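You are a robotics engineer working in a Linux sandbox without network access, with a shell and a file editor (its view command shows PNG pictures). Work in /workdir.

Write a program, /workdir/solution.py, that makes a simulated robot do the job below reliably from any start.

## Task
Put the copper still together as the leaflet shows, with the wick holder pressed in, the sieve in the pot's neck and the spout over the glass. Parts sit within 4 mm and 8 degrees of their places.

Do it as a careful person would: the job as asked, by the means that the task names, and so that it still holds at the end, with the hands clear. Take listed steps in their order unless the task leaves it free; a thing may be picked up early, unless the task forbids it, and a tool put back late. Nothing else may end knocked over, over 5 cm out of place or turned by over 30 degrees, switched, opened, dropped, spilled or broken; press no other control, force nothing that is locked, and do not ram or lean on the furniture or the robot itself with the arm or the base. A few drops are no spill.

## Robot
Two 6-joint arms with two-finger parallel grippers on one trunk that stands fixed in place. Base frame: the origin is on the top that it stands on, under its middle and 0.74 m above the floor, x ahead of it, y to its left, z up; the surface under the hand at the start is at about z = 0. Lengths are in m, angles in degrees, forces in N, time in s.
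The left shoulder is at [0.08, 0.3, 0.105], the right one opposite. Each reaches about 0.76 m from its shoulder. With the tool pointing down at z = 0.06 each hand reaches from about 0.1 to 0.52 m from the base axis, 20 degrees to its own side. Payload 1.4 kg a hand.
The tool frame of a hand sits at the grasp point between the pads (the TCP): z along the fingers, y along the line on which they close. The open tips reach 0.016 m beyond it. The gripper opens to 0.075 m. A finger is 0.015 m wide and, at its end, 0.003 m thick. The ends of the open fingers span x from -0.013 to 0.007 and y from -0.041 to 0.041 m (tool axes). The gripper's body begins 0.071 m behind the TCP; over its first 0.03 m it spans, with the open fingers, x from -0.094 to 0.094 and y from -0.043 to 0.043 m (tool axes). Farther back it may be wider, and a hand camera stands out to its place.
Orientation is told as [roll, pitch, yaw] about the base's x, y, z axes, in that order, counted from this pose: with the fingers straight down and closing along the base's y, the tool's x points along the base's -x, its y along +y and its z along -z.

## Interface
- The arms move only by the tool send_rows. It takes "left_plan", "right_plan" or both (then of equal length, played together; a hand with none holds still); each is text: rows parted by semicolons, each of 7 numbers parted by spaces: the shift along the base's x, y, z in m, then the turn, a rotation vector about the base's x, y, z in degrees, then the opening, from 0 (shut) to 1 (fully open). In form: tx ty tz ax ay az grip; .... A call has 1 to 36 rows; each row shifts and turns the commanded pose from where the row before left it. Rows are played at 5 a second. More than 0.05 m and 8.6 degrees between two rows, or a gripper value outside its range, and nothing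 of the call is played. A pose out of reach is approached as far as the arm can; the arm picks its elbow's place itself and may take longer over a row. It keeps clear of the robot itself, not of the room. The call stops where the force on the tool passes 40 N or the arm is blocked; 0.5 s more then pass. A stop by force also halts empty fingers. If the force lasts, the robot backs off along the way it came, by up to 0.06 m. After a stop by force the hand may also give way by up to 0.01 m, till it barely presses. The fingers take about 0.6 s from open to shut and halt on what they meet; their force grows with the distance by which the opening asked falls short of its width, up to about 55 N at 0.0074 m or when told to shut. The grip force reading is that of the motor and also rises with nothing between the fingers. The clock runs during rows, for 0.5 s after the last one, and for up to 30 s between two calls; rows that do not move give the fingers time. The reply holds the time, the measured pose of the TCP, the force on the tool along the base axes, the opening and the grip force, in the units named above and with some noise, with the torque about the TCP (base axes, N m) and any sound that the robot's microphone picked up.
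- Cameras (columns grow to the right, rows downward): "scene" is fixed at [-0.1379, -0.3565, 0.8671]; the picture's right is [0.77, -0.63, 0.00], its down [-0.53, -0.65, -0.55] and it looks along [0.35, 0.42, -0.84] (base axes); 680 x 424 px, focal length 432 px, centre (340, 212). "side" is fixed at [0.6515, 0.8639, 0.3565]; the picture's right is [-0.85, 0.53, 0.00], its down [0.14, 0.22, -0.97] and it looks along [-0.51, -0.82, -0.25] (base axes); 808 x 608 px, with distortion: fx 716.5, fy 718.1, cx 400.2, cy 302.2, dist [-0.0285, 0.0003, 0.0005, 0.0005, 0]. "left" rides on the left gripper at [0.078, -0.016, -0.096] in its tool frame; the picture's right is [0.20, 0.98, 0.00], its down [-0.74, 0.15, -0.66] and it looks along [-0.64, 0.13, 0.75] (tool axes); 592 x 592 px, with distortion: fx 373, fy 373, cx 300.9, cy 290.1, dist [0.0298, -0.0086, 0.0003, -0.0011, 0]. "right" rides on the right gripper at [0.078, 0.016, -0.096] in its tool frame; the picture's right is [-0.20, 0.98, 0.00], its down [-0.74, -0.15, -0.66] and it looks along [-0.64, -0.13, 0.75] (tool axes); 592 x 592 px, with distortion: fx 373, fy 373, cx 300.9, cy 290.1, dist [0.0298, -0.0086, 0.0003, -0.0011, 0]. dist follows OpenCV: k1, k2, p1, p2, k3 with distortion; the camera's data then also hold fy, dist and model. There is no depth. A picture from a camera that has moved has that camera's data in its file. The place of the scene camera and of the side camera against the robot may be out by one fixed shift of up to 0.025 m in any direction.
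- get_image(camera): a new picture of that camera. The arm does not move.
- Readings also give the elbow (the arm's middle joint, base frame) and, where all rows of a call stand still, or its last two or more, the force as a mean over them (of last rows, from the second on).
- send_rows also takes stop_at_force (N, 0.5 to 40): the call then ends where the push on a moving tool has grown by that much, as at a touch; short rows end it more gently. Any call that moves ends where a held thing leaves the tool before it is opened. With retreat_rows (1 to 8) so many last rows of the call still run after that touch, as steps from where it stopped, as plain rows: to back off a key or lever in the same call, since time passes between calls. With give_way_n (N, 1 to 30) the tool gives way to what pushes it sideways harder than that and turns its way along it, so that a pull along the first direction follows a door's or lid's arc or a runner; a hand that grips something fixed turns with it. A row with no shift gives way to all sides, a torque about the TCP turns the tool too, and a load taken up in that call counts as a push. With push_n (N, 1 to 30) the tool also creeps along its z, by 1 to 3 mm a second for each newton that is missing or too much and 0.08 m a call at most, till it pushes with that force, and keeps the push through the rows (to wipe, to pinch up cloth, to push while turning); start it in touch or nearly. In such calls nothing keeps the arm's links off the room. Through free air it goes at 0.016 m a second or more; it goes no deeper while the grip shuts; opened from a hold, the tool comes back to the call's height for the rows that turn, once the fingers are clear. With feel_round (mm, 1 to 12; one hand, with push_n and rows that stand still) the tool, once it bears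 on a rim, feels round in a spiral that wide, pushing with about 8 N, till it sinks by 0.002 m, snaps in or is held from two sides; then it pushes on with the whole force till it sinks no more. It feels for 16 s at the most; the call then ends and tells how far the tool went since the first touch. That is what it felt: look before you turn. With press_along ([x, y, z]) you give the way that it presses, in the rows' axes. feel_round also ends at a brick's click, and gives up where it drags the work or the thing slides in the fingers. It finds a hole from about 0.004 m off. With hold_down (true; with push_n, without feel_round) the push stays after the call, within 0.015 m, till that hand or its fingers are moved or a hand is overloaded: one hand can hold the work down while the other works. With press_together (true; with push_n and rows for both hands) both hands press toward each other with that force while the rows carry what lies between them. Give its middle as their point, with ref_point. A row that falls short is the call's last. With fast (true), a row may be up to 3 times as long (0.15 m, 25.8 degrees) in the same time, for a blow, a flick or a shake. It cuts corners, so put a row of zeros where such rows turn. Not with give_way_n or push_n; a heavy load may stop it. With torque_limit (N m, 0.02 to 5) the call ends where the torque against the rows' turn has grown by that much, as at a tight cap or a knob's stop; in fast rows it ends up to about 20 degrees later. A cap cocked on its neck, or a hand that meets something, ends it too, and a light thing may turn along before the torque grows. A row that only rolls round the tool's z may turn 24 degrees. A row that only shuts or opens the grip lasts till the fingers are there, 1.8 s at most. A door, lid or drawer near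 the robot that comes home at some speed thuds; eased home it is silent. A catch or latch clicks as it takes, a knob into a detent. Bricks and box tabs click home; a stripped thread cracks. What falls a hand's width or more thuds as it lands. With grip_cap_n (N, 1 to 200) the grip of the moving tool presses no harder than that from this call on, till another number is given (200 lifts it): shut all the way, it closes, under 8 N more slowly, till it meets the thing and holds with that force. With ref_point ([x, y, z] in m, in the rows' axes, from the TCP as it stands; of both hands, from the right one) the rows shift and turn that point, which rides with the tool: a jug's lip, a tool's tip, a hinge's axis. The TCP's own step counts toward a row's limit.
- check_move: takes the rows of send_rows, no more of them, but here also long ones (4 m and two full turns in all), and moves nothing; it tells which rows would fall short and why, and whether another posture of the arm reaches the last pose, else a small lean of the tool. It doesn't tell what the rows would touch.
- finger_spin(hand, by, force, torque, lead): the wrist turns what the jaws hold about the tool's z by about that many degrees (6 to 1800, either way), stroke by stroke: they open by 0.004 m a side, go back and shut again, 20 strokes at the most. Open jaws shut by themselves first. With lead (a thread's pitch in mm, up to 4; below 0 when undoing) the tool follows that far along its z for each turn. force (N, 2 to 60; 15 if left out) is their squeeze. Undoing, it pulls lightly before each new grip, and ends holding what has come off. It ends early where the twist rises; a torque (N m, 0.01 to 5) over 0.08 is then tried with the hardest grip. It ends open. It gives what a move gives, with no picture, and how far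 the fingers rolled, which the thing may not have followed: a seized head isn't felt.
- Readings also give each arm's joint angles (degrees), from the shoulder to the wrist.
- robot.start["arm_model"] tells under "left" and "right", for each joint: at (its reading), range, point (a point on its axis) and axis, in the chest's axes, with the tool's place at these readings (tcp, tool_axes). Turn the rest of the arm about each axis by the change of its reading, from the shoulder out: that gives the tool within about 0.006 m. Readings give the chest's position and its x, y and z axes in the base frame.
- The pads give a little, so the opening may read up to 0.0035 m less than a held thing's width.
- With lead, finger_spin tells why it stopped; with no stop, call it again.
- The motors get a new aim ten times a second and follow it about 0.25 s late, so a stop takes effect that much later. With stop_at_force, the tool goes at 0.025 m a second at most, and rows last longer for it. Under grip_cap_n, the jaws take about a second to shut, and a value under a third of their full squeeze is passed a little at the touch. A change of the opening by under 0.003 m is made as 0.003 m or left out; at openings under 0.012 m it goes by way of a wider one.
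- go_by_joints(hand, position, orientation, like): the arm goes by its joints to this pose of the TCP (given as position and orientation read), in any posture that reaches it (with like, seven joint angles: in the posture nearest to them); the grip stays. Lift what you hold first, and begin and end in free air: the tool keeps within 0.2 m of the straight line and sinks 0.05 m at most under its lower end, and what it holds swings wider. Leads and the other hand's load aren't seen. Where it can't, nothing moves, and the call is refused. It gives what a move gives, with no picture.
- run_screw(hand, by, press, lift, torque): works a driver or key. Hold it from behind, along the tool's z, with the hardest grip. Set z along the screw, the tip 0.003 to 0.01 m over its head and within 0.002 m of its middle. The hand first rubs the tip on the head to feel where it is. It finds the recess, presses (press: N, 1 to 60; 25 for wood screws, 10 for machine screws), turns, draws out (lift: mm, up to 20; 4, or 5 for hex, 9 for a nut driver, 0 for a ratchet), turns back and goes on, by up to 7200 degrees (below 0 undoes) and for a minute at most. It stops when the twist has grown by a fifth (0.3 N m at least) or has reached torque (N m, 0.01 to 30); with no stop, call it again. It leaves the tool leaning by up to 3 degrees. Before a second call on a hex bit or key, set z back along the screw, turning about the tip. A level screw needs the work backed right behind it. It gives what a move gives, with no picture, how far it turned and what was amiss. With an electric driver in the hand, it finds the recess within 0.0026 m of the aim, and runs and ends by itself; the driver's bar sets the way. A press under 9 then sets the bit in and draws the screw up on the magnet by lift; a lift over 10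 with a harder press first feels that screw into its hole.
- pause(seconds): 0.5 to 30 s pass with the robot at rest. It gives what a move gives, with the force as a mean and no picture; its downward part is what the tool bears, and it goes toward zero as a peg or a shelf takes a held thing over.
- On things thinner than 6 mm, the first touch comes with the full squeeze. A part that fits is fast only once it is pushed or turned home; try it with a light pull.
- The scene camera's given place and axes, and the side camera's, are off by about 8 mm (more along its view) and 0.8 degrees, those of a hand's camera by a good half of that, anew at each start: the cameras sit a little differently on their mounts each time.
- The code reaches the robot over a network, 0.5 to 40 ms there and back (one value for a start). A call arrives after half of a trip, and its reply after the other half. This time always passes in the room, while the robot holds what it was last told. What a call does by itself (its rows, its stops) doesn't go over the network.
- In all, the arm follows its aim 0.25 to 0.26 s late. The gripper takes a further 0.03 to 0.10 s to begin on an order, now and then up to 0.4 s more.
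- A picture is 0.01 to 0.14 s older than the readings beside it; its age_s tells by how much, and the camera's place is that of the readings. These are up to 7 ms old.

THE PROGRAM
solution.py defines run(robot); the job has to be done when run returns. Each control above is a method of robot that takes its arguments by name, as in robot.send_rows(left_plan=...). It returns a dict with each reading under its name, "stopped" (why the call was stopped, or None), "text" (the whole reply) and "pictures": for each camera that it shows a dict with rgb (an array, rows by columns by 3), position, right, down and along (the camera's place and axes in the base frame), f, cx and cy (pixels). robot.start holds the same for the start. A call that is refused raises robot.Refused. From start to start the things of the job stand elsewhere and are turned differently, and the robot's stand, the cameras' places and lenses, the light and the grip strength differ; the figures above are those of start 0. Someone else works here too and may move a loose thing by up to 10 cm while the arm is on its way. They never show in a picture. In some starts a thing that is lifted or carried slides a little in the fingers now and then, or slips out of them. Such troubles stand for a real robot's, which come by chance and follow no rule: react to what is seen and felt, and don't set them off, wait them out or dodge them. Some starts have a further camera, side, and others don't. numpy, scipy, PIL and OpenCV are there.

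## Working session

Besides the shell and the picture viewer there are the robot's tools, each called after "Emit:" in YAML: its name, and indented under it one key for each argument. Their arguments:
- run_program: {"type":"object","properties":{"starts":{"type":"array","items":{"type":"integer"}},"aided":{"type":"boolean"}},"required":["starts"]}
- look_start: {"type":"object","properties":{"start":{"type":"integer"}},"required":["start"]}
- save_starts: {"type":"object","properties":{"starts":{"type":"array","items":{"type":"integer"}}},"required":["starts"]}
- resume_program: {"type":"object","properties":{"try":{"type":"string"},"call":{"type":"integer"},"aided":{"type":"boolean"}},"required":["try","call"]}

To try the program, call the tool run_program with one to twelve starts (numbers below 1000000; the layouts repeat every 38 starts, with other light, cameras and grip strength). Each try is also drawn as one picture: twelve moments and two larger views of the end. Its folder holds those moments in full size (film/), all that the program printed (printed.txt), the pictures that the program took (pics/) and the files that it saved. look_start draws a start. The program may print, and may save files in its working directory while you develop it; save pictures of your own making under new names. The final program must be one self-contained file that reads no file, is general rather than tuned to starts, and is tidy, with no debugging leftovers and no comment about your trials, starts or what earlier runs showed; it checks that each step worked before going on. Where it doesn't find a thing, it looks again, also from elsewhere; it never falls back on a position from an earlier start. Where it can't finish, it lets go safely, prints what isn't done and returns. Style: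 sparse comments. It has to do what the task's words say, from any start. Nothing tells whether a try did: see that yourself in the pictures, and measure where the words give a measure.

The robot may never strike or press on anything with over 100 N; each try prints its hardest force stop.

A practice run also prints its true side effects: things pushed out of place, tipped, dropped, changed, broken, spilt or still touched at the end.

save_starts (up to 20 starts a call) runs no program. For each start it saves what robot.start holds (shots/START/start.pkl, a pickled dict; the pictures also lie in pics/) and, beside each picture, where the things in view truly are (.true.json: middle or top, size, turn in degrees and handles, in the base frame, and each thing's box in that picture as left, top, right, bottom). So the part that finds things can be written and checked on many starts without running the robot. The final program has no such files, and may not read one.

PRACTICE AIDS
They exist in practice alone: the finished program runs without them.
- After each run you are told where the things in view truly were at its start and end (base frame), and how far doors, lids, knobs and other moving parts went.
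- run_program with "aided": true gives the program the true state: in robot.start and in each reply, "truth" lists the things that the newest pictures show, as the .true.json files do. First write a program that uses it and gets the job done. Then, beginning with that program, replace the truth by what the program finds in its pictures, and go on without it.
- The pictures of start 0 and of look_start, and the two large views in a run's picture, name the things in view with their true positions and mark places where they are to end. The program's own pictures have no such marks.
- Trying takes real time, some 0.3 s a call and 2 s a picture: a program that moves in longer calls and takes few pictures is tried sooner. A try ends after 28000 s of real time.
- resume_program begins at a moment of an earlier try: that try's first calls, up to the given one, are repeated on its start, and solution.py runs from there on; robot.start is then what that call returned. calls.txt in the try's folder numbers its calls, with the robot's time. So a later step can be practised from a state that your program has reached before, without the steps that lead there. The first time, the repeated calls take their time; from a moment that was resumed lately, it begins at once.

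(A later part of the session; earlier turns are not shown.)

Emit:
run_program:
  starts: [38,40,42,43,44,45,46,47,48,49,50,51]
  aided: true

```text
start 38: the program ran to its end; ended at 179 s after 94 calls; force stops 0; side effects: none; picture: runs/011_start38/film.png
truly, at the start (base frame, m): spirit burner middle [0.197, 0.389, 0.015], turned 69.0 degrees; iron trivet middle [0.295, 0.432, 0.034], turned -178.0 degrees; copper pot middle [0.442, 0.19, 0.045], turned -54.0 degrees; herb sieve middle [0.469, 0.328, 0.019], turned -72.0 degrees; copper column middle [0.301, 0.331, 0.029], turned -139.0 degrees; copper onion dome middle [0.185, 0.478, 0.037], turned -72.0 degrees; small glass middle [0.142, -0.232, 0.02], turned -20.0 degrees; copper cooling pail middle [0.366, -0.214, 0.045], turned -148.0 degrees; copper coil middle [0.176, 0.186, 0.024], turned 177.0 degrees; swan neck pipe middle [0.47, -0.135, 0.077], turned -90.0 degrees; round thermometer middle [0.447, -0.002, 0.016], turned -55.0 degrees; wick holder middle [0.388, -0.062, 0.011], turned -98.0 degrees; leaflet middle [0.634, 0.145, 0.133], turned -91.0 degrees
truly, at the end (base frame, m): spirit burner middle [0.197, 0.389, 0.015], turned 69.0 degrees; iron trivet middle [0.295, 0.432, 0.034], turned -178.0 degrees; copper pot middle [0.442, 0.19, 0.045], turned -54.0 degrees; herb sieve middle [0.469, 0.328, 0.019], turned -72.0 degrees; copper column middle [0.301, 0.331, 0.029], turned -139.0 degrees; copper onion dome middle [0.185, 0.478, 0.037], turned -72.0 degrees; small glass middle [0.142, -0.232, 0.02], turned -20.0 degrees; copper cooling pail middle [0.366, -0.214, 0.045], turned -148.0 degrees; copper coil middle [0.176, 0.186, 0.024], turned 177.0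 degrees; swan neck pipe middle [0.47, -0.135, 0.077], turned -90.0 degrees; round thermometer middle [0.447, -0.002, 0.016], turned -55.0 degrees; leaflet middle [0.634, 0.145, 0.133], turned -91.0 degrees
40 pictures 194 s 00:22:55

start 40: the program ran to its end; ended at 202 s after 95 calls; force stops 0; side effects: none; picture: runs/011_start40/film.png
truly, at the start (base frame, m): spirit burner middle [0.036, 0.163, 0.015], turned -22.0 degrees; iron trivet middle [0.2, 0.369, 0.034], turned 5.0 degrees; copper pot middle [-0.098, 0.369, 0.045], turned 45.0 degrees; herb sieve middle [0.309, 0.504, 0.019], turned 174.0 degrees; copper column middle [0.319, 0.308, 0.029], turned -75.0 degrees; copper onion dome middle [0.116, 0.647, 0.037], turned -81.0 degrees; small glass middle [0.302, 0.168, 0.02], turned -10.0 degrees; copper cooling pail middle [0.226, -0.218, 0.045], turned 82.0 degrees; copper coil middle [0.188, 0.018, 0.025], turned -97.0 degrees; swan neck pipe middle [0.32, -0.085, 0.077], turned -90.0 degrees; round thermometer middle [0.079, 0.061, 0.016], turned 120.0 degrees; leaflet middle [0.499, 0.2, 0.133], turned -90.0 degrees
truly, at the end (base frame, m): spirit burner middle [0.036, 0.163, 0.015], turned -22.0 degrees; iron trivet middle [0.2, 0.369, 0.034], turned 5.0 degrees; copper pot middle [-0.098, 0.369, 0.045], turned 45.0 degrees; herb sieve middle [0.309, 0.504, 0.019], turned 174.0 degrees; copper column middle [0.319, 0.308, 0.029], turned -75.0 degrees; copper onion dome middle [0.116, 0.647, 0.037], turned -81.0 degrees; small glass middle [0.302, 0.168, 0.02], turned -10.0 degrees; copper cooling pail middle [0.226, -0.218, 0.045], turned 82.0 degrees; copper coil middle [0.188, 0.018, 0.025], turned -97.0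 degrees; swan neck pipe middle [0.32, -0.085, 0.077], turned -90.0 degrees; round thermometer middle [0.079, 0.061, 0.016], turned 120.0 degrees; leaflet middle [0.499, 0.2, 0.133], turned -90.0 degrees
41 pictures 215 s 00:22:51

start 42: the program ran to its end; ended at 199 s after 99 calls; force stops 0; side effects: none; picture: runs/011_start42/film.png
truly, at the start (base frame, m): spirit burner middle [0.387, 0.52, 0.015], turned -26.0 degrees; iron trivet middle [0.152, 0.153, 0.034], turned 119.0 degrees; copper pot middle [0.496, 0.36, 0.045], turned -85.0 degrees; herb sieve middle [0.378, -0.036, 0.019], turned -138.0 degrees; copper column middle [0.406, 0.129, 0.029], turned -151.0 degrees; copper onion dome middle [0.338, 0.281, 0.037], turned 167.0 degrees; small glass middle [0.422, -0.146, 0.02], turned 176.0 degrees; copper cooling pail middle [0.252, -0.458, 0.045], turned -87.0 degrees; copper coil middle [0.348, -0.251, 0.024], turned 138.0 degrees; swan neck pipe middle [0.42, -0.284, 0.077], turned -90.0 degrees; round thermometer middle [0.121, -0.115, 0.016], turned -96.0 degrees; wick holder middle [0.369, -0.158, 0.011], turned 119.0 degrees; leaflet middle [0.583, -0.009, 0.133], turned -93.0 degrees
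truly, at the end (base frame, m): spirit burner middle [0.387, 0.52, 0.015], turned -26.0 degrees; iron trivet middle [0.152, 0.153, 0.034], turned 119.0 degrees; copper pot middle [0.435, 0.334, 0.045], turned -85.0 degrees; herb sieve middle [0.378, -0.036, 0.019], turned -138.0 degrees; copper column middle [0.406, 0.129, 0.029], turned -151.0 degrees; copper onion dome middle [0.338, 0.281, 0.037], turned 167.0 degrees; small glass middle [0.422, -0.146, 0.02], turned 176.0 degrees; copper cooling pail middle [0.252, -0.458, 0.045], turned -87.0 degrees; copper coil middle [0.348, -0.251, 0.024], turned 138.0 degrees; swan neck pipe middle [0.42, -0.284, 0.077], turned -90.0 degrees; round thermometer middle [0.121, -0.115, 0.016], turned -96.0 degrees; wick holder middle [0.369, -0.158, 0.011], turned 119.0 degrees; leaflet middle [0.583, -0.009, 0.133], turned -93.0 degrees
42 pictures 209 s 00:23:10

start 43: the program ran to its end; ended at 167 s after 93 calls; force stops 0; side effects: none; picture: runs/011_start43/film.png
truly, at the start (base frame, m): spirit burner middle [0.425, 0.258, 0.015], turned -158.0 degrees; iron trivet middle [0.19, 0.322, 0.034], turned 109.0 degrees; copper pot middle [0.474, 0.095, 0.045], turned -10.0 degrees; herb sieve middle [0.438, -0.16, 0.019], turned 45.0 degrees; copper column middle [0.322, 0.158, 0.029], turned -168.0 degrees; copper onion dome middle [0.545, 0.284, 0.037], turned 8.0 degrees; small glass middle [0.204, -0.077, 0.02], turned -161.0 degrees; copper cooling pail middle [0.562, -0.397, 0.045], turned 28.0 degrees; copper coil middle [0.358, -0.288, 0.024], turned -56.0 degrees; swan neck pipe middle [0.47, -0.335, 0.077], turned -90.0 degrees; round thermometer middle [0.111, -0.106, 0.016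], turned 24.0 degrees; wick holder middle [0.224, -0.409, 0.011], turned -152.0 degrees; leaflet middle [0.648, -0.055, 0.133], turned -89.0 degrees
truly, at the end (base frame, m): spirit burner middle [0.425, 0.258, 0.015], turned -158.0 degrees; iron trivet middle [0.19, 0.322, 0.034], turned 109.0 degrees; copper pot middle [0.474, 0.095, 0.045], turned -10.0 degrees; herb sieve middle [0.438, -0.16, 0.019], turned 45.0 degrees; copper column middle [0.322, 0.158, 0.029], turned -168.0 degrees; copper onion dome middle [0.545, 0.284, 0.037], turned 8.0 degrees; small glass middle [0.204, -0.077, 0.02], turned -161.0 degrees; copper cooling pail middle [0.562, -0.397, 0.045], turned 28.0 degrees; copper coil middle [0.358, -0.288, 0.024], turned -56.0 degrees; swan neck pipe middle [0.47, -0.335, 0.077], turned -90.0 degrees; round thermometer middle [0.111, -0.106, 0.016], turned 24.0 degrees; wick holder middle [0.224, -0.409, 0.011], turned -152.0 degrees; leaflet middle [0.648, -0.055, 0.133], turned -89.0 degrees
39 pictures 182 s 00:23:08

start 44: the program ran to its end; ended at 189 s after 95 calls; force stops 0; side effects: none; picture: runs/011_start44/film.png
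truly, at the start (base frame, m): spirit burner middle [0.2, -0.125, 0.015], turned 23.0 degrees; iron trivet middle [0.307, 0.198, 0.034], turned -80.0 degrees; copper pot middle [0.317, 0.435, 0.045], turned -53.0 degrees; herb sieve middle [0.433, 0.295, 0.019], turned 155.0 degrees; copper column middle [0.213, 0.062, 0.029], turned 67.0 degrees; copper onion dome middle [0.453, 0.155, 0.037], turned -34.0 degrees; small glass middle [0.43, -0.167, 0.02], turned 50.0 degrees; copper cooling pail middle [0.22, -0.502, 0.045], turned -53.0 degrees; copper coil middle [0.536, -0.422, 0.024], turned 96.0 degrees; swan neck pipe middle [0.47, -0.335, 0.077], turned -90.0 degrees; round thermometer middle [0.15, -0.247, 0.016], turned -43.0 degrees; wick holder middle [0.356, -0.395, 0.011], turned -171.0 degrees; leaflet middle [0.642, -0.029, 0.133], turned -91.0 degrees
truly, at the end (base frame, m): spirit burner middle [0.2, -0.125, 0.015], turned 23.0 degrees; iron trivet middle [0.307, 0.198, 0.034], turned -80.0 degrees; copper pot middle [0.317, 0.435, 0.045], turned -53.0 degrees; herb sieve middle [0.433, 0.295, 0.019], turned 155.0 degrees; copper column middle [0.213, 0.062, 0.029], turned 67.0 degrees; copper onion dome middle [0.453, 0.155, 0.037], turned -34.0 degrees; small glass middle [0.43, -0.167, 0.02], turned 50.0 degrees; copper cooling pail middle [0.22, -0.502, 0.045], turned -53.0 degrees; copper coil middle [0.536, -0.422, 0.024], turned 96.0 degrees; swan neck pipe middle [0.47, -0.335, 0.077], turned -90.0 degrees; round thermometer middle [0.15, -0.247, 0.016], turned -43.0 degrees; wick holder middle [0.356, -0.395, 0.011], turned -171.0 degrees; leaflet middle [0.642, -0.029, 0.133], turned -91.0 degrees
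40 pictures 202 s 00:22:38

start 45: the program ran to its end; ended at 183 s after 94 calls; force stops 0; side effects: none; picture: runs/011_start45/film.png
truly, at the start (base frame, m): spirit burner middle [0.226, 0.303, 0.015], turned 140.0 degrees; iron trivet middle [0.237, 0.425, 0.034], turned -79.0 degrees; copper pot middle [0.463, 0.538, 0.045], turned 65.0 degrees; herb sieve middle [0.477, 0.103, 0.019], turned -69.0 degrees; copper column middle [0.47, 0.34, 0.029], turned -12.0 degrees; copper onion dome middle [0.335, 0.567, 0.037], turned 91.0 degrees; small glass middle [0.317, -0.298, 0.02], turned -105.0 degrees; copper cooling pail middle [0.333, -0.089, 0.045], turned -98.0 degrees; copper coil middle [0.197, -0.142, 0.024], turned -123.0 degrees; swan neck pipe middle [0.47, -0.135, 0.077], turned -90.0 degrees; round thermometer middle [0.462, 0.004, 0.016], turned 81.0 degrees; wick holder middle [0.517, -0.17, 0.011], turned -61.0 degrees; leaflet middle [0.634, 0.179, 0.133], turned -87.0 degrees
truly, at the end (base frame, m): spirit burner middle [0.226, 0.303, 0.015], turned 140.0 degrees; iron trivet middle [0.237, 0.425, 0.034], turned -79.0 degrees; copper pot middle [0.463, 0.538, 0.045], turned 65.0 degrees; herb sieve middle [0.477, 0.103, 0.019], turned -69.0 degrees; copper column middle [0.47, 0.34, 0.029], turned -12.0 degrees; copper onion dome middle [0.335, 0.567, 0.037], turned 91.0 degrees; small glass middle [0.317, -0.298, 0.02], turned -105.0 degrees; copper cooling pail middle [0.333, -0.089, 0.045], turned -98.0 degrees; copper coil middle [0.197, -0.142, 0.024], turned -123.0 degrees; swan neck pipe middle [0.47, -0.135, 0.077], turned -90.0 degrees; round thermometer middle [0.462, 0.004, 0.016], turned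 81.0 degrees; wick holder middle [0.517, -0.17, 0.011], turned -61.0 degrees; leaflet middle [0.634, 0.179, 0.133], turned -87.0 degrees
42 pictures 196 s 00:23:22

start 46: the program ran to its end; ended at 179 s after 92 calls; force stops 0; side effects: none; picture: runs/011_start46/film.png
truly, at the start (base frame, m): spirit burner middle [0.155, -0.047, 0.015], turned 35.0 degrees; iron trivet middle [0.436, 0.194, 0.034], turned -104.0 degrees; copper pot middle [0.515, 0.334, 0.045], turned 156.0 degrees; herb sieve middle [0.314, 0.223, 0.019], turned 172.0 degrees; copper column middle [0.209, 0.072, 0.029], turned -38.0 degrees; copper onion dome middle [0.361, 0.464, 0.037], turned -161.0 degrees; small glass middle [0.11, -0.453, 0.02], turned 3.0 degrees; copper cooling pail middle [0.451, -0.041, 0.045], turned 140.0 degrees; copper coil middle [0.337, -0.261, 0.024], turned -139.0 degrees; swan neck pipe middle [0.47, -0.335, 0.077], turned -90.0 degrees; round thermometer middle [0.349, -0.556, 0.016], turned -171.0 degrees; wick holder middle [0.241, -0.089, 0.011], turned 27.0 degrees; leaflet middle [0.633, -0.025, 0.133], turned -88.0 degrees
truly, at the end (base frame, m): spirit burner middle [0.155, -0.047, 0.015], turned 35.0 degrees; iron trivet middle [0.436, 0.194, 0.034], turned -104.0 degrees; copper pot middle [0.515, 0.334, 0.045], turned 156.0 degrees; herb sieve middle [0.314, 0.223, 0.019], turned 172.0 degrees; copper column middle [0.209, 0.072, 0.029], turned -38.0 degrees; copper onion dome middle [0.361, 0.464, 0.037], turned -161.0 degrees; small glass middle [0.11, -0.453, 0.02], turned 3.0 degrees; copper cooling pail middle [0.451, -0.041, 0.045], turned 140.0 degrees; copper coil middle [0.337, -0.261, 0.024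], turned -139.0 degrees; swan neck pipe middle [0.47, -0.335, 0.077], turned -90.0 degrees; round thermometer middle [0.349, -0.556, 0.016], turned -171.0 degrees; wick holder middle [0.241, -0.089, 0.011], turned 27.0 degrees; leaflet middle [0.633, -0.025, 0.133], turned -88.0 degrees
no free way for the left arm
40 pictures 198 s 00:23:24

start 47: the program ran to its end; ended at 180 s after 93 calls; force stops 0; side effects: none; picture: runs/011_start47/film.png
truly, at the start (base frame, m): spirit burner middle [0.169, 0.081, 0.015], turned -36.0 degrees; iron trivet middle [0.171, 0.202, 0.034], turned -78.0 degrees; copper pot middle [0.536, 0.271, 0.045], turned -162.0 degrees; herb sieve middle [0.317, 0.139, 0.019], turned -146.0 degrees; copper column middle [0.446, 0.026, 0.029], turned 170.0 degrees; copper onion dome middle [0.376, 0.364, 0.037], turned 91.0 degrees; small glass middle [0.376, -0.511, 0.02], turned 65.0 degrees; copper cooling pail middle [0.372, -0.383, 0.045], turned 27.0 degrees; copper coil middle [0.212, -0.091, 0.024], turned -12.0 degrees; swan neck pipe middle [0.47, -0.385, 0.077], turned -90.0 degrees; round thermometer middle [0.055, -0.506, 0.016], turned -100.0 degrees; wick holder middle [0.194, -0.206, 0.011], turned -167.0 degrees; leaflet middle [0.624, -0.192, 0.133], turned -84.0 degrees
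truly, at the end (base frame, m): spirit burner middle [0.169, 0.081, 0.015], turned -36.0 degrees; iron trivet middle [0.171, 0.202, 0.034], turned -78.0 degrees; copper pot middle [0.536, 0.271, 0.045], turned -162.0 degrees; herb sieve middle [0.317, 0.139, 0.019], turned -146.0 degrees; copper column middle [0.446, 0.026, 0.029], turned 170.0 degrees; copper onion dome middle [0.376, 0.364, 0.037], turned 91.0 degrees; small glass middle [0.376, -0.511, 0.02], turned 65.0 degrees; copper cooling pail middle [0.372, -0.383, 0.045], turned 27.0 degrees; copper coil middle [0.212, -0.091, 0.024], turned -12.0 degrees; swan neck pipe middle [0.47, -0.385, 0.077], turned -90.0 degrees; round thermometer middle [0.055, -0.506, 0.016], turned -100.0 degrees; wick holder middle [0.194, -0.206, 0.011], turned -167.0 degrees; leaflet middle [0.624, -0.192, 0.133], turned -84.0 degrees
42 pictures 192 s 00:22:51

start 48: the program ran to its end; ended at 176 s after 100 calls; force stops 0; side effects: none; picture: runs/011_start48/film.png
truly, at the start (base frame, m): spirit burner middle [0.203, 0.22, 0.015], turned 8.0 degrees; iron trivet middle [0.117, 0.438, 0.034], turned -135.0 degrees; copper pot middle [0.462, 0.258, 0.045], turned 1.0 degrees; herb sieve middle [0.442, 0.475, 0.019], turned 33.0 degrees; copper column middle [0.427, 0.557, 0.029], turned 83.0 degrees; copper onion dome middle [0.35, 0.643, 0.037], turned 72.0 degrees; small glass middle [0.185, 0.02, 0.02], turned 101.0 degrees; copper cooling pail middle [0.451, 0.082, 0.045], turned 5.0 degrees; copper coil middle [0.326, -0.205, 0.025], turned 126.0 degrees; swan neck pipe middle [0.47, -0.135, 0.077], turned -90.0 degrees; round thermometer middle [0.596, -0.105, 0.016], turned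 -174.0 degrees; wick holder middle [0.412, 0.005, 0.011], turned 152.0 degrees; leaflet middle [0.634, 0.147, 0.133], turned -91.0 degrees
truly, at the end (base frame, m): spirit burner middle [0.203, 0.22, 0.015], turned 8.0 degrees; iron trivet middle [0.117, 0.438, 0.034], turned -135.0 degrees; copper pot middle [0.462, 0.258, 0.045], turned 1.0 degrees; herb sieve middle [0.442, 0.475, 0.019], turned 33.0 degrees; copper column middle [0.427, 0.557, 0.029], turned 83.0 degrees; copper onion dome middle [0.35, 0.643, 0.037], turned 72.0 degrees; small glass middle [0.185, 0.02, 0.02], turned 101.0 degrees; copper cooling pail middle [0.451, 0.082, 0.045], turned 5.0 degrees; copper coil middle [0.326, -0.205, 0.025], turned 126.0 degrees; swan neck pipe middle [0.47, -0.135, 0.077], turned -90.0 degrees; round thermometer middle [0.596, -0.105, 0.016], turned -174.0 degrees; wick holder middle [0.412, 0.005, 0.011], turned 152.0 degrees; leaflet middle [0.634, 0.147, 0.133], turned -91.0 degrees
40 pictures 193 s 00:22:47

start 49: the program ran to its end; ended at 195 s after 99 calls; force stops 0; side effects: none; picture: runs/011_start49/film.png
truly, at the start (base frame, m): spirit burner middle [0.455, -0.206, 0.015], turned 30.0 degrees; iron trivet middle [0.126, -0.097, 0.034], turned 109.0 degrees; copper pot middle [0.501, 0.18, 0.045], turned 38.0 degrees; herb sieve middle [0.14, 0.223, 0.019], turned -72.0 degrees; copper column middle [0.428, -0.104, 0.029], turned 77.0 degrees; copper onion dome middle [0.376, 0.294, 0.037], turned 95.0 degrees; small glass middle [0.475, 0.028, 0.02], turned 90.0 degrees; copper cooling pail middle [0.345, -0.575, 0.045], turned -116.0 degrees; copper coil middle [0.354, -0.498, 0.024], turned -56.0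 degrees; swan neck pipe middle [0.47, -0.435, 0.077], turned -90.0 degrees; round thermometer middle [0.154, -0.195, 0.016], turned -104.0 degrees; wick holder middle [0.229, -0.301, 0.011], turned -54.0 degrees; leaflet middle [0.641, -0.178, 0.133], turned -89.0 degrees
truly, at the end (base frame, m): spirit burner middle [0.455, -0.206, 0.015], turned 30.0 degrees; iron trivet middle [0.126, -0.097, 0.034], turned 109.0 degrees; copper pot middle [0.501, 0.18, 0.045], turned 38.0 degrees; herb sieve middle [0.14, 0.223, 0.019], turned -72.0 degrees; copper column middle [0.428, -0.104, 0.029], turned 77.0 degrees; copper onion dome middle [0.376, 0.294, 0.037], turned 95.0 degrees; small glass middle [0.475, 0.028, 0.02], turned 90.0 degrees; copper cooling pail middle [0.345, -0.575, 0.045], turned -116.0 degrees; copper coil middle [0.354, -0.498, 0.024], turned -56.0 degrees; swan neck pipe middle [0.47, -0.435, 0.077], turned -90.0 degrees; round thermometer middle [0.154, -0.195, 0.016], turned -104.0 degrees; wick holder middle [0.229, -0.301, 0.011], turned -54.0 degrees; leaflet middle [0.641, -0.178, 0.133], turned -89.0 degrees
42 pictures 206 s 00:23:24

start 50: the program ran to its end; ended at 171 s after 94 calls; force stops 0; side effects: none; picture: runs/011_start50/film.png
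truly, at the start (base frame, m): spirit burner middle [0.197, -0.01, 0.015], turned -177.0 degrees; iron trivet middle [0.467, 0.034, 0.034], turned 169.0 degrees; copper pot middle [0.5, 0.312, 0.045], turned 146.0 degrees; herb sieve middle [0.225, 0.22, 0.019], turned 134.0 degrees; copper column middle [0.348, 0.31, 0.029], turned 78.0 degrees; copper onion dome middle [0.477, 0.162, 0.037], turned -30.0 degrees; small glass middle [0.148, -0.24, 0.02], turned -111.0 degrees; copper cooling pail middle [0.377, -0.443, 0.045], turned 74.0 degrees; copper coil middle [0.211, -0.467, 0.024], turned -95.0 degrees; swan neck pipe middle [0.47, -0.335, 0.077], turned -90.0 degrees; round thermometer middle [0.332, -0.222, 0.015], turned 88.0 degrees; wick holder middle [0.179, -0.307, 0.011], turned 140.0 degrees; leaflet middle [0.649, -0.05, 0.133], turned -90.0 degrees
truly, at the end (base frame, m): spirit burner middle [0.197, -0.01, 0.015], turned -177.0 degrees; iron trivet middle [0.467, 0.034, 0.034], turned 169.0 degrees; copper pot middle [0.5, 0.312, 0.045], turned 146.0 degrees; herb sieve middle [0.225, 0.22, 0.019], turned 134.0 degrees; copper column middle [0.348, 0.31, 0.029], turned 78.0 degrees; copper onion dome middle [0.477, 0.162, 0.037], turned -30.0 degrees; small glass middle [0.148, -0.24, 0.02], turned -111.0 degrees; copper cooling pail middle [0.377, -0.443, 0.045], turned 74.0 degrees; copper coil middle [0.211, -0.467, 0.024], turned -95.0 degrees; swan neck pipe middle [0.47, -0.335, 0.077], turned -90.0 degrees; round thermometer middle [0.332, -0.222, 0.015], turned 88.0 degrees; wick holder middle [0.179, -0.307, 0.011], turned 140.0 degrees; leaflet middle [0.649, -0.05, 0.133], turned -90.0 degrees
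40 pictures 184 s 00:22:14

start 51: the program ran to its end; ended at 166 s after 94 calls; force stops 0; side effects: none; picture: runs/011_start51/film.png
truly, at the start (base frame, m): spirit burner middle [0.492, 0.457, 0.015], turned -169.0 degrees; iron trivet middle [0.183, 0.71, 0.034], turned -61.0 degrees; copper pot middle [0.123, 0.518, 0.045], turned 25.0 degrees; herb sieve middle [0.272, 0.441, 0.019], turned -80.0 degrees; copper column middle [0.479, 0.351, 0.029], turned 60.0 degrees; copper onion dome middle [0.474, 0.674, 0.037], turned -4.0 degrees; small glass middle [0.489, 0.143, 0.02], turned 83.0 degrees; copper cooling pail middle [0.173, 0.194, 0.045], turned -67.0 degrees; copper coil middle [0.588, -0.059, 0.024], turned -30.0 degrees; swan neck pipe middle [0.47, -0.035, 0.077], turned -90.0 degrees; round thermometer middle [0.205, -0.215, 0.016], turned -174.0 degrees; leaflet middle [0.649, 0.25, 0.133], turned -90.0 degrees; oak stave middle [0.375, -0.693, 0.048], turned -180.0 degrees; oak stave middle [0.285, -0.693, 0.048], turned -180.0 degrees
truly, at the end (base frame, m): spirit burner middle [0.492, 0.457, 0.015], turned -169.0 degrees; iron trivet middle [0.183, 0.71, 0.034], turned -61.0 degrees; copper pot middle [0.123, 0.518, 0.045], turned 25.0 degrees; herb sieve middle [0.272, 0.441, 0.019], turned -80.0 degrees; copper column middle [0.479, 0.351, 0.029], turned 60.0 degrees; copper onion dome middle [0.474, 0.674, 0.037], turned -4.0 degrees; small glass middle [0.489, 0.143, 0.02], turned 83.0 degrees; copper cooling pail middle [0.173, 0.194, 0.045], turned -67.0 degrees; copper coil middle [0.588, -0.059, 0.024], turned -30.0 degrees; swan neck pipe middle [0.47, -0.035, 0.077], turned -90.0 degrees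; round thermometer middle [0.205, -0.215, 0.016], turned -174.0 degrees; wick holder middle [0.369, -0.064, 0.011], turned -59.0 degrees; leaflet middle [0.649, 0.25, 0.133], turned -90.0 degrees; oak stave middle [0.375, -0.693, 0.048], turned -180.0 degrees; oak stave middle [0.285, -0.693, 0.048], turned -180.0 degrees; oak stave middle [0.375, -0.758, 0.048], turned -180.0 degrees
40 pictures 188 s 00:22:23
```

Emit:
run_program:
  starts: [52,53,54,55,56,57,58,59,60,61,62,63]
  aided: true

```text
start 52: the program ran to its end; ended at 182 s after 93 calls; force stops 0; side effects: none; picture: runs/012_start52/film.png
truly, at the start (base frame, m): spirit burner middle [0.203, 0.114, 0.015], turned 50.0 degrees; iron trivet middle [0.475, 0.086, 0.034], turned 79.0 degrees; copper pot middle [0.481, 0.325, 0.045], turned -55.0 degrees; herb sieve middle [0.079, 0.168, 0.019], turned 131.0 degrees; copper column middle [0.49, -0.146, 0.029], turned -67.0 degrees; copper onion dome middle [0.22, 0.356, 0.037], turned 120.0 degrees; small glass middle [0.215, -0.15, 0.02], turned 65.0 degrees; copper cooling pail middle [0.133, -0.508, 0.045], turned -91.0 degrees; copper coil middle [0.142, -0.023, 0.024], turned -51.0 degrees; swan neck pipe middle [0.47, -0.335, 0.077], turned -90.0 degrees; round thermometer middle [0.538, -0.28, 0.016], turned 66.0 degrees; wick holder middle [0.378, -0.437, 0.011], turned -102.0 degrees; leaflet middle [0.651, -0.026, 0.133], turned -90.0 degrees
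truly, at the end (base frame, m): spirit burner middle [0.203, 0.114, 0.015], turned 50.0 degrees; iron trivet middle [0.475, 0.086, 0.034], turned 79.0 degrees; copper pot middle [0.481, 0.325, 0.045], turned -55.0 degrees; herb sieve middle [-0.002, 0.111, 0.019], turned 131.0 degrees; copper column middle [0.49, -0.146, 0.029], turned -67.0 degrees; copper onion dome middle [0.22, 0.356, 0.037], turned 120.0 degrees; small glass middle [0.215, -0.15, 0.02], turned 65.0 degrees; copper cooling pail middle [0.133, -0.508, 0.045], turned -91.0 degrees; copper coil middle [0.142, -0.023, 0.024], turned -51.0 degrees; swan neck pipe middle [0.47, -0.335, 0.077], turned -90.0 degrees; round thermometer middle [0.538, -0.28, 0.016], turned 66.0 degrees; wick holder middle [0.378, -0.437, 0.011], turned -102.0 degrees; leaflet middle [0.651, -0.026, 0.133], turned -90.0 degrees
no free way for the left arm
40 pictures 189 s 00:27:37

start 53: the program ran to its end; ended at 189 s after 95 calls; force stops 0; side effects: none; picture: runs/012_start53/film.png
truly, at the start (base frame, m): spirit burner middle [0.111, 0.11, 0.015], turned 110.0 degrees; iron trivet middle [0.288, 0.248, 0.034], turned 122.0 degrees; copper pot middle [0.569, 0.196, 0.045], turned -20.0 degrees; herb sieve middle [0.21, 0.012, 0.019], turned -124.0 degrees; copper column middle [0.332, 0.131, 0.029], turned 37.0 degrees; copper onion dome middle [0.442, 0.379, 0.037], turned 118.0 degrees; small glass middle [0.382, -0.32, 0.02], turned 108.0 degrees; copper cooling pail middle [0.457, -0.133, 0.045], turned -168.0 degrees; copper coil middle [0.114, -0.095, 0.024], turned -6.0 degrees; swan neck pipe middle [0.47, -0.385, 0.077], turned -90.0 degrees; round thermometer middle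 [0.168, -0.402, 0.016], turned -91.0 degrees; wick holder middle [0.449, -0.495, 0.011], turned 36.0 degrees; leaflet middle [0.642, -0.148, 0.133], turned -91.0 degrees
truly, at the end (base frame, m): spirit burner middle [0.111, 0.11, 0.015], turned 110.0 degrees; iron trivet middle [0.288, 0.248, 0.034], turned 122.0 degrees; copper pot middle [0.569, 0.196, 0.045], turned -20.0 degrees; herb sieve middle [0.21, 0.012, 0.019], turned -124.0 degrees; copper column middle [0.332, 0.131, 0.029], turned 37.0 degrees; copper onion dome middle [0.442, 0.379, 0.037], turned 118.0 degrees; small glass middle [0.382, -0.32, 0.02], turned 108.0 degrees; copper cooling pail middle [0.457, -0.133, 0.045], turned -168.0 degrees; copper coil middle [0.114, -0.095, 0.024], turned -6.0 degrees; swan neck pipe middle [0.47, -0.385, 0.077], turned -90.0 degrees; round thermometer middle [0.168, -0.402, 0.016], turned -91.0 degrees; wick holder middle [0.449, -0.495, 0.011], turned 36.0 degrees; leaflet middle [0.642, -0.148, 0.133], turned -91.0 degrees
41 pictures 185 s 00:27:32

start 54: the program ran to its end; ended at 187 s after 94 calls; force stops 0; side effects: none; picture: runs/012_start54/film.png
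truly, at the start (base frame, m): spirit burner middle [0.474, 0.317, 0.015], turned -19.0 degrees; iron trivet middle [0.463, -0.004, 0.034], turned -126.0 degrees; copper pot middle [0.195, 0.291, 0.045], turned 175.0 degrees; herb sieve middle [0.519, 0.241, 0.019], turned 0.0 degrees; copper column middle [0.429, 0.156, 0.029], turned -174.0 degrees; copper onion dome middle [0.33, 0.189, 0.037], turned -114.0 degrees; small glass middle [0.142, -0.397, 0.02], turned 107.0 degrees; copper cooling pail middle [0.345, -0.426, 0.045], turned -63.0 degrees; copper coil middle [0.504, -0.294, 0.024], turned -129.0 degrees; swan neck pipe middle [0.47, -0.435, 0.077], turned -90.0 degrees; round thermometer middle [0.153, -0.236, 0.016], turned -172.0 degrees; wick holder middle [0.201, -0.193, 0.011], turned -75.0 degrees
truly, at the end (base frame, m): spirit burner middle [0.474, 0.317, 0.015], turned -19.0 degrees; iron trivet middle [0.463, -0.004, 0.034], turned -126.0 degrees; copper pot middle [0.195, 0.291, 0.045], turned 175.0 degrees; herb sieve middle [0.519, 0.241, 0.019], turned 0.0 degrees; copper column middle [0.429, 0.156, 0.029], turned -174.0 degrees; copper onion dome middle [0.33, 0.189, 0.037], turned -114.0 degrees; small glass middle [0.142, -0.397, 0.02], turned 107.0 degrees; copper cooling pail middle [0.344, -0.423, 0.045], turned -67.0 degrees; copper coil middle [0.504, -0.294, 0.024], turned -129.0 degrees; swan neck pipe middle [0.47, -0.435, 0.077], turned -90.0 degrees; round thermometer middle [0.153, -0.236, 0.016], turned -172.0 degrees; wick holder middle [0.201, -0.193, 0.011], turned -75.0 degrees; leaflet middle [0.649, -0.15, 0.133], turned -90.0 degrees
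42 pictures 185 s 00:28:01

start 55: the program ran to its end; ended at 177 s after 94 calls; force stops 0; side effects: none; picture: runs/012_start55/film.png
truly, at the start (base frame, m): spirit burner middle [0.216, 0.063, 0.015], turned 59.0 degrees; iron trivet middle [0.457, 0.037, 0.034], turned 9.0 degrees; copper pot middle [0.109, 0.081, 0.045], turned 92.0 degrees; herb sieve middle [0.317, 0.026, 0.019], turned -158.0 degrees; copper column middle [0.471, -0.144, 0.029], turned 169.0 degrees; copper onion dome middle [0.238, 0.326, 0.037], turned 145.0 degrees; small glass middle [0.155, -0.238, 0.02], turned 145.0 degrees; copper cooling pail middle [0.194, -0.092, 0.045], turned 85.0 degrees; copper coil middle [0.358, -0.442, 0.024], turned 77.0 degrees; swan neck pipe middle [0.47, -0.435, 0.077], turned -90.0 degrees; round thermometer middle [0.372, -0.539, 0.016], turned 56.0 degrees; wick holder middle [0.516, -0.422, 0.011], turned -106.0 degrees
truly, at the end (base frame, m): spirit burner middle [0.216, 0.063, 0.015], turned 59.0 degrees; iron trivet middle [0.457, 0.037, 0.034], turned 9.0 degrees; copper pot middle [0.109, 0.081, 0.045], turned 92.0 degrees; herb sieve middle [0.317, 0.026, 0.019], turned -158.0 degrees; copper column middle [0.471, -0.144, 0.029], turned 169.0 degrees; copper onion dome middle [0.238, 0.326, 0.037], turned 145.0 degrees; small glass middle [0.155, -0.238, 0.02], turned 145.0 degrees; copper cooling pail middle [0.194, -0.092, 0.045], turned 85.0 degrees; copper coil middle [0.358, -0.442, 0.024], turned 77.0 degrees; swan neck pipe middle [0.47, -0.435, 0.077], turned -90.0 degrees; round thermometer middle [0.372, -0.539, 0.016], turned 56.0 degrees; wick holder middle [0.516, -0.422, 0.011],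 turned -106.0 degrees; leaflet middle [0.648, -0.15, 0.133], turned -92.0 degrees
39 pictures 176 s 00:27:52

start 56: the program ran to its end; ended at 170 s after 94 calls; force stops 0; side effects: none; picture: runs/012_start56/film.png
truly, at the start (base frame, m): spirit burner middle [0.337, 0.293, 0.015], turned 80.0 degrees; iron trivet middle [0.178, 0.442, 0.034], turned -99.0 degrees; copper pot middle [0.447, 0.163, 0.045], turned -148.0 degrees; herb sieve middle [0.444, 0.007, 0.019], turned -168.0 degrees; copper column middle [0.256, 0.221, 0.029], turned -161.0 degrees; copper onion dome middle [0.313, 0.539, 0.037], turned 108.0 degrees; small glass middle [0.218, 0.072, 0.02], turned 58.0 degrees; copper cooling pail middle [0.065, -0.149, 0.045], turned -80.0 degrees; copper coil middle [0.203, -0.355, 0.024], turned -94.0 degrees; swan neck pipe middle [0.47, -0.235, 0.077], turned -90.0 degrees; round thermometer middle [0.512, -0.057, 0.016], turned 159.0 degrees; wick holder middle [0.309, -0.242, 0.014], turned -8.0 degrees; leaflet middle [0.649, 0.05, 0.133], turned -90.0 degrees
truly, at the end (base frame, m): spirit burner middle [0.337, 0.293, 0.015], turned 80.0 degrees; iron trivet middle [0.178, 0.442, 0.034], turned -99.0 degrees; copper pot middle [0.447, 0.163, 0.045], turned -148.0 degrees; herb sieve middle [0.444, 0.007, 0.019], turned -168.0 degrees; copper column middle [0.256, 0.221, 0.029], turned -161.0 degrees; copper onion dome middle [0.313, 0.539, 0.037], turned 108.0 degrees; small glass middle [0.218, 0.072, 0.02], turned 58.0 degrees; copper cooling pail middle [0.065, -0.149, 0.045], turned -80.0 degrees; copper coil middle [0.203, -0.355, 0.024], turned -94.0 degrees; swan neck pipe middle [0.47, -0.235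, 0.077], turned -90.0 degrees; round thermometer middle [0.512, -0.057, 0.016], turned 159.0 degrees; wick holder middle [0.309, -0.242, 0.014], turned -8.0 degrees; leaflet middle [0.649, 0.05, 0.133], turned -90.0 degrees
40 pictures 175 s 00:27:23

start 57: the program ran to its end; ended at 163 s after 91 calls; force stops 0; side effects: none; picture: runs/012_start57/film.png
truly, at the start (base frame, m): spirit burner middle [0.459, 0.435, 0.015], turned 75.0 degrees; iron trivet middle [0.429, 0.596, 0.034], turned -24.0 degrees; copper pot middle [0.58, 0.501, 0.045], turned 177.0 degrees; herb sieve middle [0.431, 0.295, 0.019], turned -171.0 degrees; copper column middle [0.482, 0.219, 0.029], turned -90.0 degrees; copper onion dome middle [0.207, 0.388, 0.037], turned 158.0 degrees; small glass middle [0.389, -0.098, 0.02], turned -159.0 degrees; copper cooling pail middle [0.159, -0.126, 0.045], turned 174.0 degrees; copper coil middle [0.202, 0.004, 0.024], turned -78.0 degrees; swan neck pipe middle [0.47, -0.135, 0.077], turned -90.0 degrees; round thermometer middle [0.226, -0.208, 0.016], turned -34.0 degrees; wick holder middle [0.212, 0.065, 0.011], turned -22.0 degrees; leaflet middle [0.649, 0.15, 0.133], turned -90.0 degrees
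truly, at the end (base frame, m): spirit burner middle [0.459, 0.435, 0.015], turned 75.0 degrees; iron trivet middle [0.458, 0.533, 0.034], turned -21.0 degrees; copper pot middle [0.58, 0.501, 0.045], turned 177.0 degrees; herb sieve middle [0.431, 0.295, 0.019], turned -171.0 degrees; copper column middle [0.482, 0.219, 0.029], turned -90.0 degrees; copper onion dome middle [0.207, 0.388, 0.037], turned 158.0 degrees; small glass middle [0.389, -0.098, 0.02], turned -159.0 degrees; copper cooling pail middle [0.159, -0.126, 0.045], turned 174.0 degrees; copper coil middle [0.202, 0.004, 0.024], turned -78.0 degrees; swan neck pipe middle [0.47, -0.135, 0.077], turned -90.0 degrees; round thermometer middle [0.226, -0.208, 0.016], turned -34.0 degrees; wick holder middle [0.212, 0.065, 0.011], turned -22.0 degrees; leaflet middle [0.649, 0.15, 0.133], turned -90.0 degrees
39 pictures 169 s 00:27:18

start 58: the program ran to its end; ended at 185 s after 98 calls; force stops 0; side effects: none; picture: runs/012_start58/film.png
truly, at the start (base frame, m): spirit burner middle [0.19, 0.015, 0.015], turned -37.0 degrees; iron trivet middle [0.275, 0.434, 0.034], turned -170.0 degrees; copper pot middle [0.443, 0.285, 0.045], turned -35.0 degrees; herb sieve middle [0.475, 0.132, 0.019], turned -172.0 degrees; copper column middle [0.489, 0.444, 0.029], turned 37.0 degrees; copper onion dome middle [0.401, 0.43, 0.037], turned -90.0 degrees; small glass middle [0.21, 0.106, 0.02], turned -104.0 degrees; copper cooling pail middle [0.4, -0.312, 0.045], turned 94.0 degrees; copper coil middle [0.334, -0.298, 0.024], turned -9.0 degrees; swan neck pipe middle [0.47, -0.185, 0.077], turned -90.0 degrees; round thermometer middle [0.556, -0.156, 0.016], turned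 126.0 degrees; wick holder middle [0.316, -0.338, 0.011], turned -44.0 degrees; leaflet middle [0.633, 0.105, 0.133], turned -93.0 degrees
truly, at the end (base frame, m): spirit burner middle [0.19, 0.015, 0.015], turned -37.0 degrees; iron trivet middle [0.275, 0.434, 0.034], turned -170.0 degrees; copper pot middle [0.443, 0.285, 0.045], turned -35.0 degrees; herb sieve middle [0.475, 0.132, 0.019], turned -172.0 degrees; copper column middle [0.489, 0.444, 0.029], turned 37.0 degrees; copper onion dome middle [0.401, 0.43, 0.037], turned -90.0 degrees; small glass middle [0.226, 0.166, 0.02], turned -104.0 degrees; copper cooling pail middle [0.4, -0.312, 0.045], turned 94.0 degrees; copper coil middle [0.334, -0.298, 0.024], turned -9.0 degrees; swan neck pipe middle [0.47, -0.185, 0.077], turned -90.0 degrees; round thermometer middle [0.556, -0.156, 0.016], turned 126.0 degrees; wick holder middle [0.316, -0.338, 0.011], turned -44.0 degrees; leaflet middle [0.633, 0.105, 0.133], turned -93.0 degrees
41 pictures 186 s 00:28:01

start 59: the program ran to its end; ended at 187 s after 96 calls; force stops 0; side effects: none; picture: runs/012_start59/film.png
truly, at the start (base frame, m): spirit burner middle [0.302, 0.368, 0.015], turned -149.0 degrees; iron trivet middle [0.143, 0.562, 0.034], turned -89.0 degrees; copper pot middle [0.485, 0.478, 0.045], turned 97.0 degrees; herb sieve middle [0.461, 0.257, 0.019], turned 43.0 degrees; copper column middle [0.296, 0.467, 0.029], turned -82.0 degrees; copper onion dome middle [0.44, 0.373, 0.037], turned -177.0 degrees; small glass middle [0.077, -0.13, 0.02], turned 119.0 degrees; copper cooling pail middle [0.448, 0.124, 0.045], turned -52.0 degrees; copper coil middle [0.437, -0.308, 0.024], turned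 106.0 degrees; swan neck pipe middle [0.47, -0.135, 0.077], turned -90.0 degrees; round thermometer middle [0.319, -0.094, 0.016], turned -153.0 degrees; wick holder middle [0.497, -0.03, 0.011], turned -90.0 degrees; leaflet middle [0.626, 0.161, 0.133], turned -88.0 degrees
truly, at the end (base frame, m): spirit burner middle [0.302, 0.368, 0.015], turned -149.0 degrees; iron trivet middle [0.143, 0.562, 0.034], turned -89.0 degrees; copper pot middle [0.485, 0.478, 0.045], turned 97.0 degrees; herb sieve middle [0.461, 0.257, 0.019], turned 43.0 degrees; copper column middle [0.296, 0.467, 0.029], turned -82.0 degrees; copper onion dome middle [0.44, 0.373, 0.037], turned -177.0 degrees; small glass middle [0.077, -0.13, 0.02], turned 119.0 degrees; copper cooling pail middle [0.448, 0.124, 0.045], turned -52.0 degrees; copper coil middle [0.437, -0.308, 0.024], turned 106.0 degrees; swan neck pipe middle [0.47, -0.135, 0.077], turned -90.0 degrees; round thermometer middle [0.319, -0.094, 0.016], turned -153.0 degrees; wick holder middle [0.497, -0.03, 0.011], turned -90.0 degrees; leaflet middle [0.626, 0.161, 0.133], turned -88.0 degrees
42 pictures 186 s 00:27:57

start 60: the program ran to its end; ended at 168 s after 94 calls; force stops 0; side effects: none; picture: runs/012_start60/film.png
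truly, at the start (base frame, m): spirit burner middle [0.381, 0.727, 0.015], turned -7.0 degrees; iron trivet middle [0.324, 0.54, 0.034], turned -91.0 degrees; copper pot middle [0.482, 0.546, 0.045], turned 180.0 degrees; herb sieve middle [0.1, 0.594, 0.019], turned 166.0 degrees; copper column middle [0.468, 0.117, 0.029], turned -29.0 degrees; copper onion dome middle [0.337, 0.646, 0.037], turned 166.0 degrees; small glass middle [0.479, 0.286, 0.02], turned -69.0 degrees; copper cooling pail middle [0.374, 0.007, 0.045], turned 2.0 degrees; copper coil middle [0.21, 0.052, 0.024], turned -84.0 degrees; swan neck pipe middle [0.47, -0.035, 0.077], turned -90.0 degrees; round thermometer middle [0.558, -0.069, 0.016], turned 85.0 degrees; wick holder middle [0.43, 0.231, 0.011], turned 99.0 degrees; leaflet middle [0.649, 0.25, 0.133], turned -90.0 degrees; oak stave middle [0.375, -0.693, 0.048], turned -180.0 degrees; oak stave middle [0.285, -0.693, 0.048], turned -180.0 degrees
truly, at the end (base frame, m): spirit burner middle [0.381, 0.727, 0.015], turned -7.0 degrees; iron trivet middle [0.324, 0.54, 0.034], turned -91.0 degrees; copper pot middle [0.482, 0.546, 0.045], turned 180.0 degrees; herb sieve middle [0.1, 0.594, 0.019], turned 166.0 degrees; copper column middle [0.468, 0.117, 0.029], turned -29.0 degrees; copper onion dome middle [0.337, 0.646, 0.037], turned 166.0 degrees; small glass middle [0.479, 0.286, 0.02], turned -69.0 degrees; copper cooling pail middle [0.374, 0.007, 0.045], turned 2.0 degrees; copper coil middle [0.21, 0.052, 0.024], turned -84.0 degrees; swan neck pipe middle [0.47, -0.035, 0.077], turned -90.0 degrees; round thermometer middle [0.558, -0.069, 0.016], turned 85.0 degrees; wick holder middle [0.43, 0.231, 0.011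], turned 99.0 degrees; leaflet middle [0.649, 0.25, 0.133], turned -90.0 degrees; oak stave middle [0.375, -0.693, 0.048], turned -180.0 degrees; oak stave middle [0.285, -0.693, 0.048], turned -180.0 degrees; oak stave middle [0.375, -0.758, 0.048], turned -180.0 degrees
41 pictures 176 s 00:27:01

start 61: the program ran to its end; ended at 173 s after 93 calls; force stops 0; side effects: none; picture: runs/012_start61/film.png
truly, at the start (base frame, m): spirit burner middle [0.472, 0.042, 0.015], turned -144.0 degrees; iron trivet middle [0.189, 0.417, 0.034], turned -90.0 degrees; copper pot middle [0.472, 0.381, 0.045], turned -64.0 degrees; herb sieve middle [0.462, 0.141, 0.019], turned -68.0 degrees; copper column middle [0.227, 0.214, 0.029], turned -50.0 degrees; copper onion dome middle [0.347, 0.426, 0.037], turned -109.0 degrees; small glass middle [0.354, -0.323, 0.02], turned 126.0 degrees; copper cooling pail middle [0.183, -0.355, 0.045], turned -70.0 degrees; copper coil middle [0.467, -0.075, 0.024], turned 93.0 degrees; swan neck pipe middle [0.47, -0.235, 0.077], turned -90.0 degrees; wick holder middle [0.412, 0.079, 0.011], turned -74.0 degrees; leaflet middle [0.649, 0.05, 0.133], turned -90.0 degrees
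truly, at the end (base frame, m): spirit burner middle [0.472, 0.042, 0.015], turned -144.0 degrees; iron trivet middle [0.189, 0.417, 0.034], turned -90.0 degrees; copper pot middle [0.472, 0.381, 0.045], turned -64.0 degrees; herb sieve middle [0.462, 0.141, 0.019], turned -68.0 degrees; copper column middle [0.227, 0.214, 0.029], turned -50.0 degrees; copper onion dome middle [0.347, 0.426, 0.037], turned -109.0 degrees; small glass middle [0.354, -0.323, 0.02], turned 126.0 degrees; copper cooling pail middle [0.183, -0.355, 0.045], turned -70.0 degrees; copper coil middle [0.467, -0.075, 0.024], turned 93.0 degrees; swan neck pipe middle [0.47, -0.235, 0.077], turned -90.0 degrees; round thermometer middle [0.514, -0.221, 0.016], turned -41.0 degrees; wick holder middle [0.412, 0.079, 0.011], turned -74.0 degrees; leaflet middle [0.649, 0.05, 0.133], turned -90.0 degrees
38 pictures 176 s 00:27:01

start 62: the program ran to its end; ended at 174 s after 93 calls; force stops 0; side effects: none; picture: runs/012_start62/film.png
truly, at the start (base frame, m): spirit burner middle [0.135, -0.053, 0.015], turned -105.0 degrees; iron trivet middle [0.136, 0.053, 0.034], turned 96.0 degrees; copper pot middle [0.61, 0.167, 0.045], turned 164.0 degrees; herb sieve middle [0.399, 0.183, 0.019], turned -38.0 degrees; copper column middle [0.192, -0.199, 0.029], turned -27.0 degrees; copper onion dome middle [0.232, 0.274, 0.037], turned 12.0 degrees; small glass middle [0.392, -0.553, 0.02], turned -92.0 degrees; copper cooling pail middle [0.172, -0.423, 0.045], turned 171.0 degrees; copper coil middle [0.442, -0.254, 0.024], turned 174.0 degrees; swan neck pipe middle [0.47, -0.435, 0.077], turned -90.0 degrees; round thermometer middle [0.311, -0.51, 0.01],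 turned 130.0 degrees; wick holder middle [0.495, -0.265, 0.011], turned 47.0 degrees
truly, at the end (base frame, m): spirit burner middle [0.135, -0.053, 0.015], turned -105.0 degrees; iron trivet middle [0.136, 0.053, 0.034], turned 96.0 degrees; copper pot middle [0.61, 0.167, 0.045], turned 164.0 degrees; herb sieve middle [0.399, 0.183, 0.019], turned -38.0 degrees; copper column middle [0.192, -0.199, 0.029], turned -27.0 degrees; copper onion dome middle [0.232, 0.274, 0.037], turned 12.0 degrees; small glass middle [0.392, -0.553, 0.02], turned -92.0 degrees; copper cooling pail middle [0.172, -0.423, 0.045], turned 171.0 degrees; copper coil middle [0.442, -0.254, 0.024], turned 174.0 degrees; swan neck pipe middle [0.47, -0.435, 0.077], turned -90.0 degrees; round thermometer middle [0.311, -0.51, 0.01], turned 130.0 degrees; wick holder middle [0.495, -0.265, 0.011], turned 47.0 degrees; leaflet middle [0.631, -0.162, 0.133], turned -90.0 degrees
40 pictures 175 s 00:27:00

start 63: the program ran to its end; ended at 209 s after 91 calls; force stops 0; side effects: none; picture: runs/012_start63/film.png
truly, at the start (base frame, m): spirit burner middle [0.453, -0.069, 0.015], turned 88.0 degrees; iron trivet middle [0.172, 0.162, 0.034], turned 17.0 degrees; copper pot middle [0.422, 0.199, 0.045], turned -117.0 degrees; herb sieve middle [0.413, 0.091, 0.019], turned 115.0 degrees; copper column middle [0.227, 0.047, 0.029], turned -79.0 degrees; copper onion dome middle [0.265, 0.396, 0.037], turned 95.0 degrees; small glass middle [0.145, -0.142, 0.02], turned 85.0 degrees; copper cooling pail middle [0.379, -0.443, 0.045], turned 67.0 degrees; copper coil middle [0.198, -0.434, 0.024], turned -118.0 degrees; swan neck pipe middle [0.47, -0.435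, 0.077], turned -90.0 degrees; round thermometer middle [0.448, -0.169, 0.016], turned -166.0 degrees; wick holder middle [0.429, -0.562, 0.011], turned -56.0 degrees
truly, at the end (base frame, m): spirit burner middle [0.453, -0.069, 0.015], turned 88.0 degrees; iron trivet middle [0.172, 0.162, 0.034], turned 17.0 degrees; copper pot middle [0.422, 0.199, 0.045], turned -117.0 degrees; herb sieve middle [0.413, 0.091, 0.019], turned 115.0 degrees; copper column middle [0.227, 0.047, 0.029], turned -79.0 degrees; copper onion dome middle [0.265, 0.396, 0.037], turned 95.0 degrees; small glass middle [0.145, -0.142, 0.02], turned 85.0 degrees; copper cooling pail middle [0.379, -0.443, 0.045], turned 67.0 degrees; copper coil middle [0.198, -0.434, 0.024], turned -118.0 degrees; swan neck pipe middle [0.47, -0.435, 0.077], turned -90.0 degrees; round thermometer middle [0.448, -0.169, 0.016], turned -166.0 degrees; wick holder middle [0.429, -0.562, 0.011], turned -56.0 degrees; leaflet middle [0.645, -0.133, 0.133], turned -90.0 degrees
no free way for the right arm
no free way for the right arm
no free way for the right arm
no free way for the right arm
no free way for the left arm
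41 pictures 227 s 00:27:52
```

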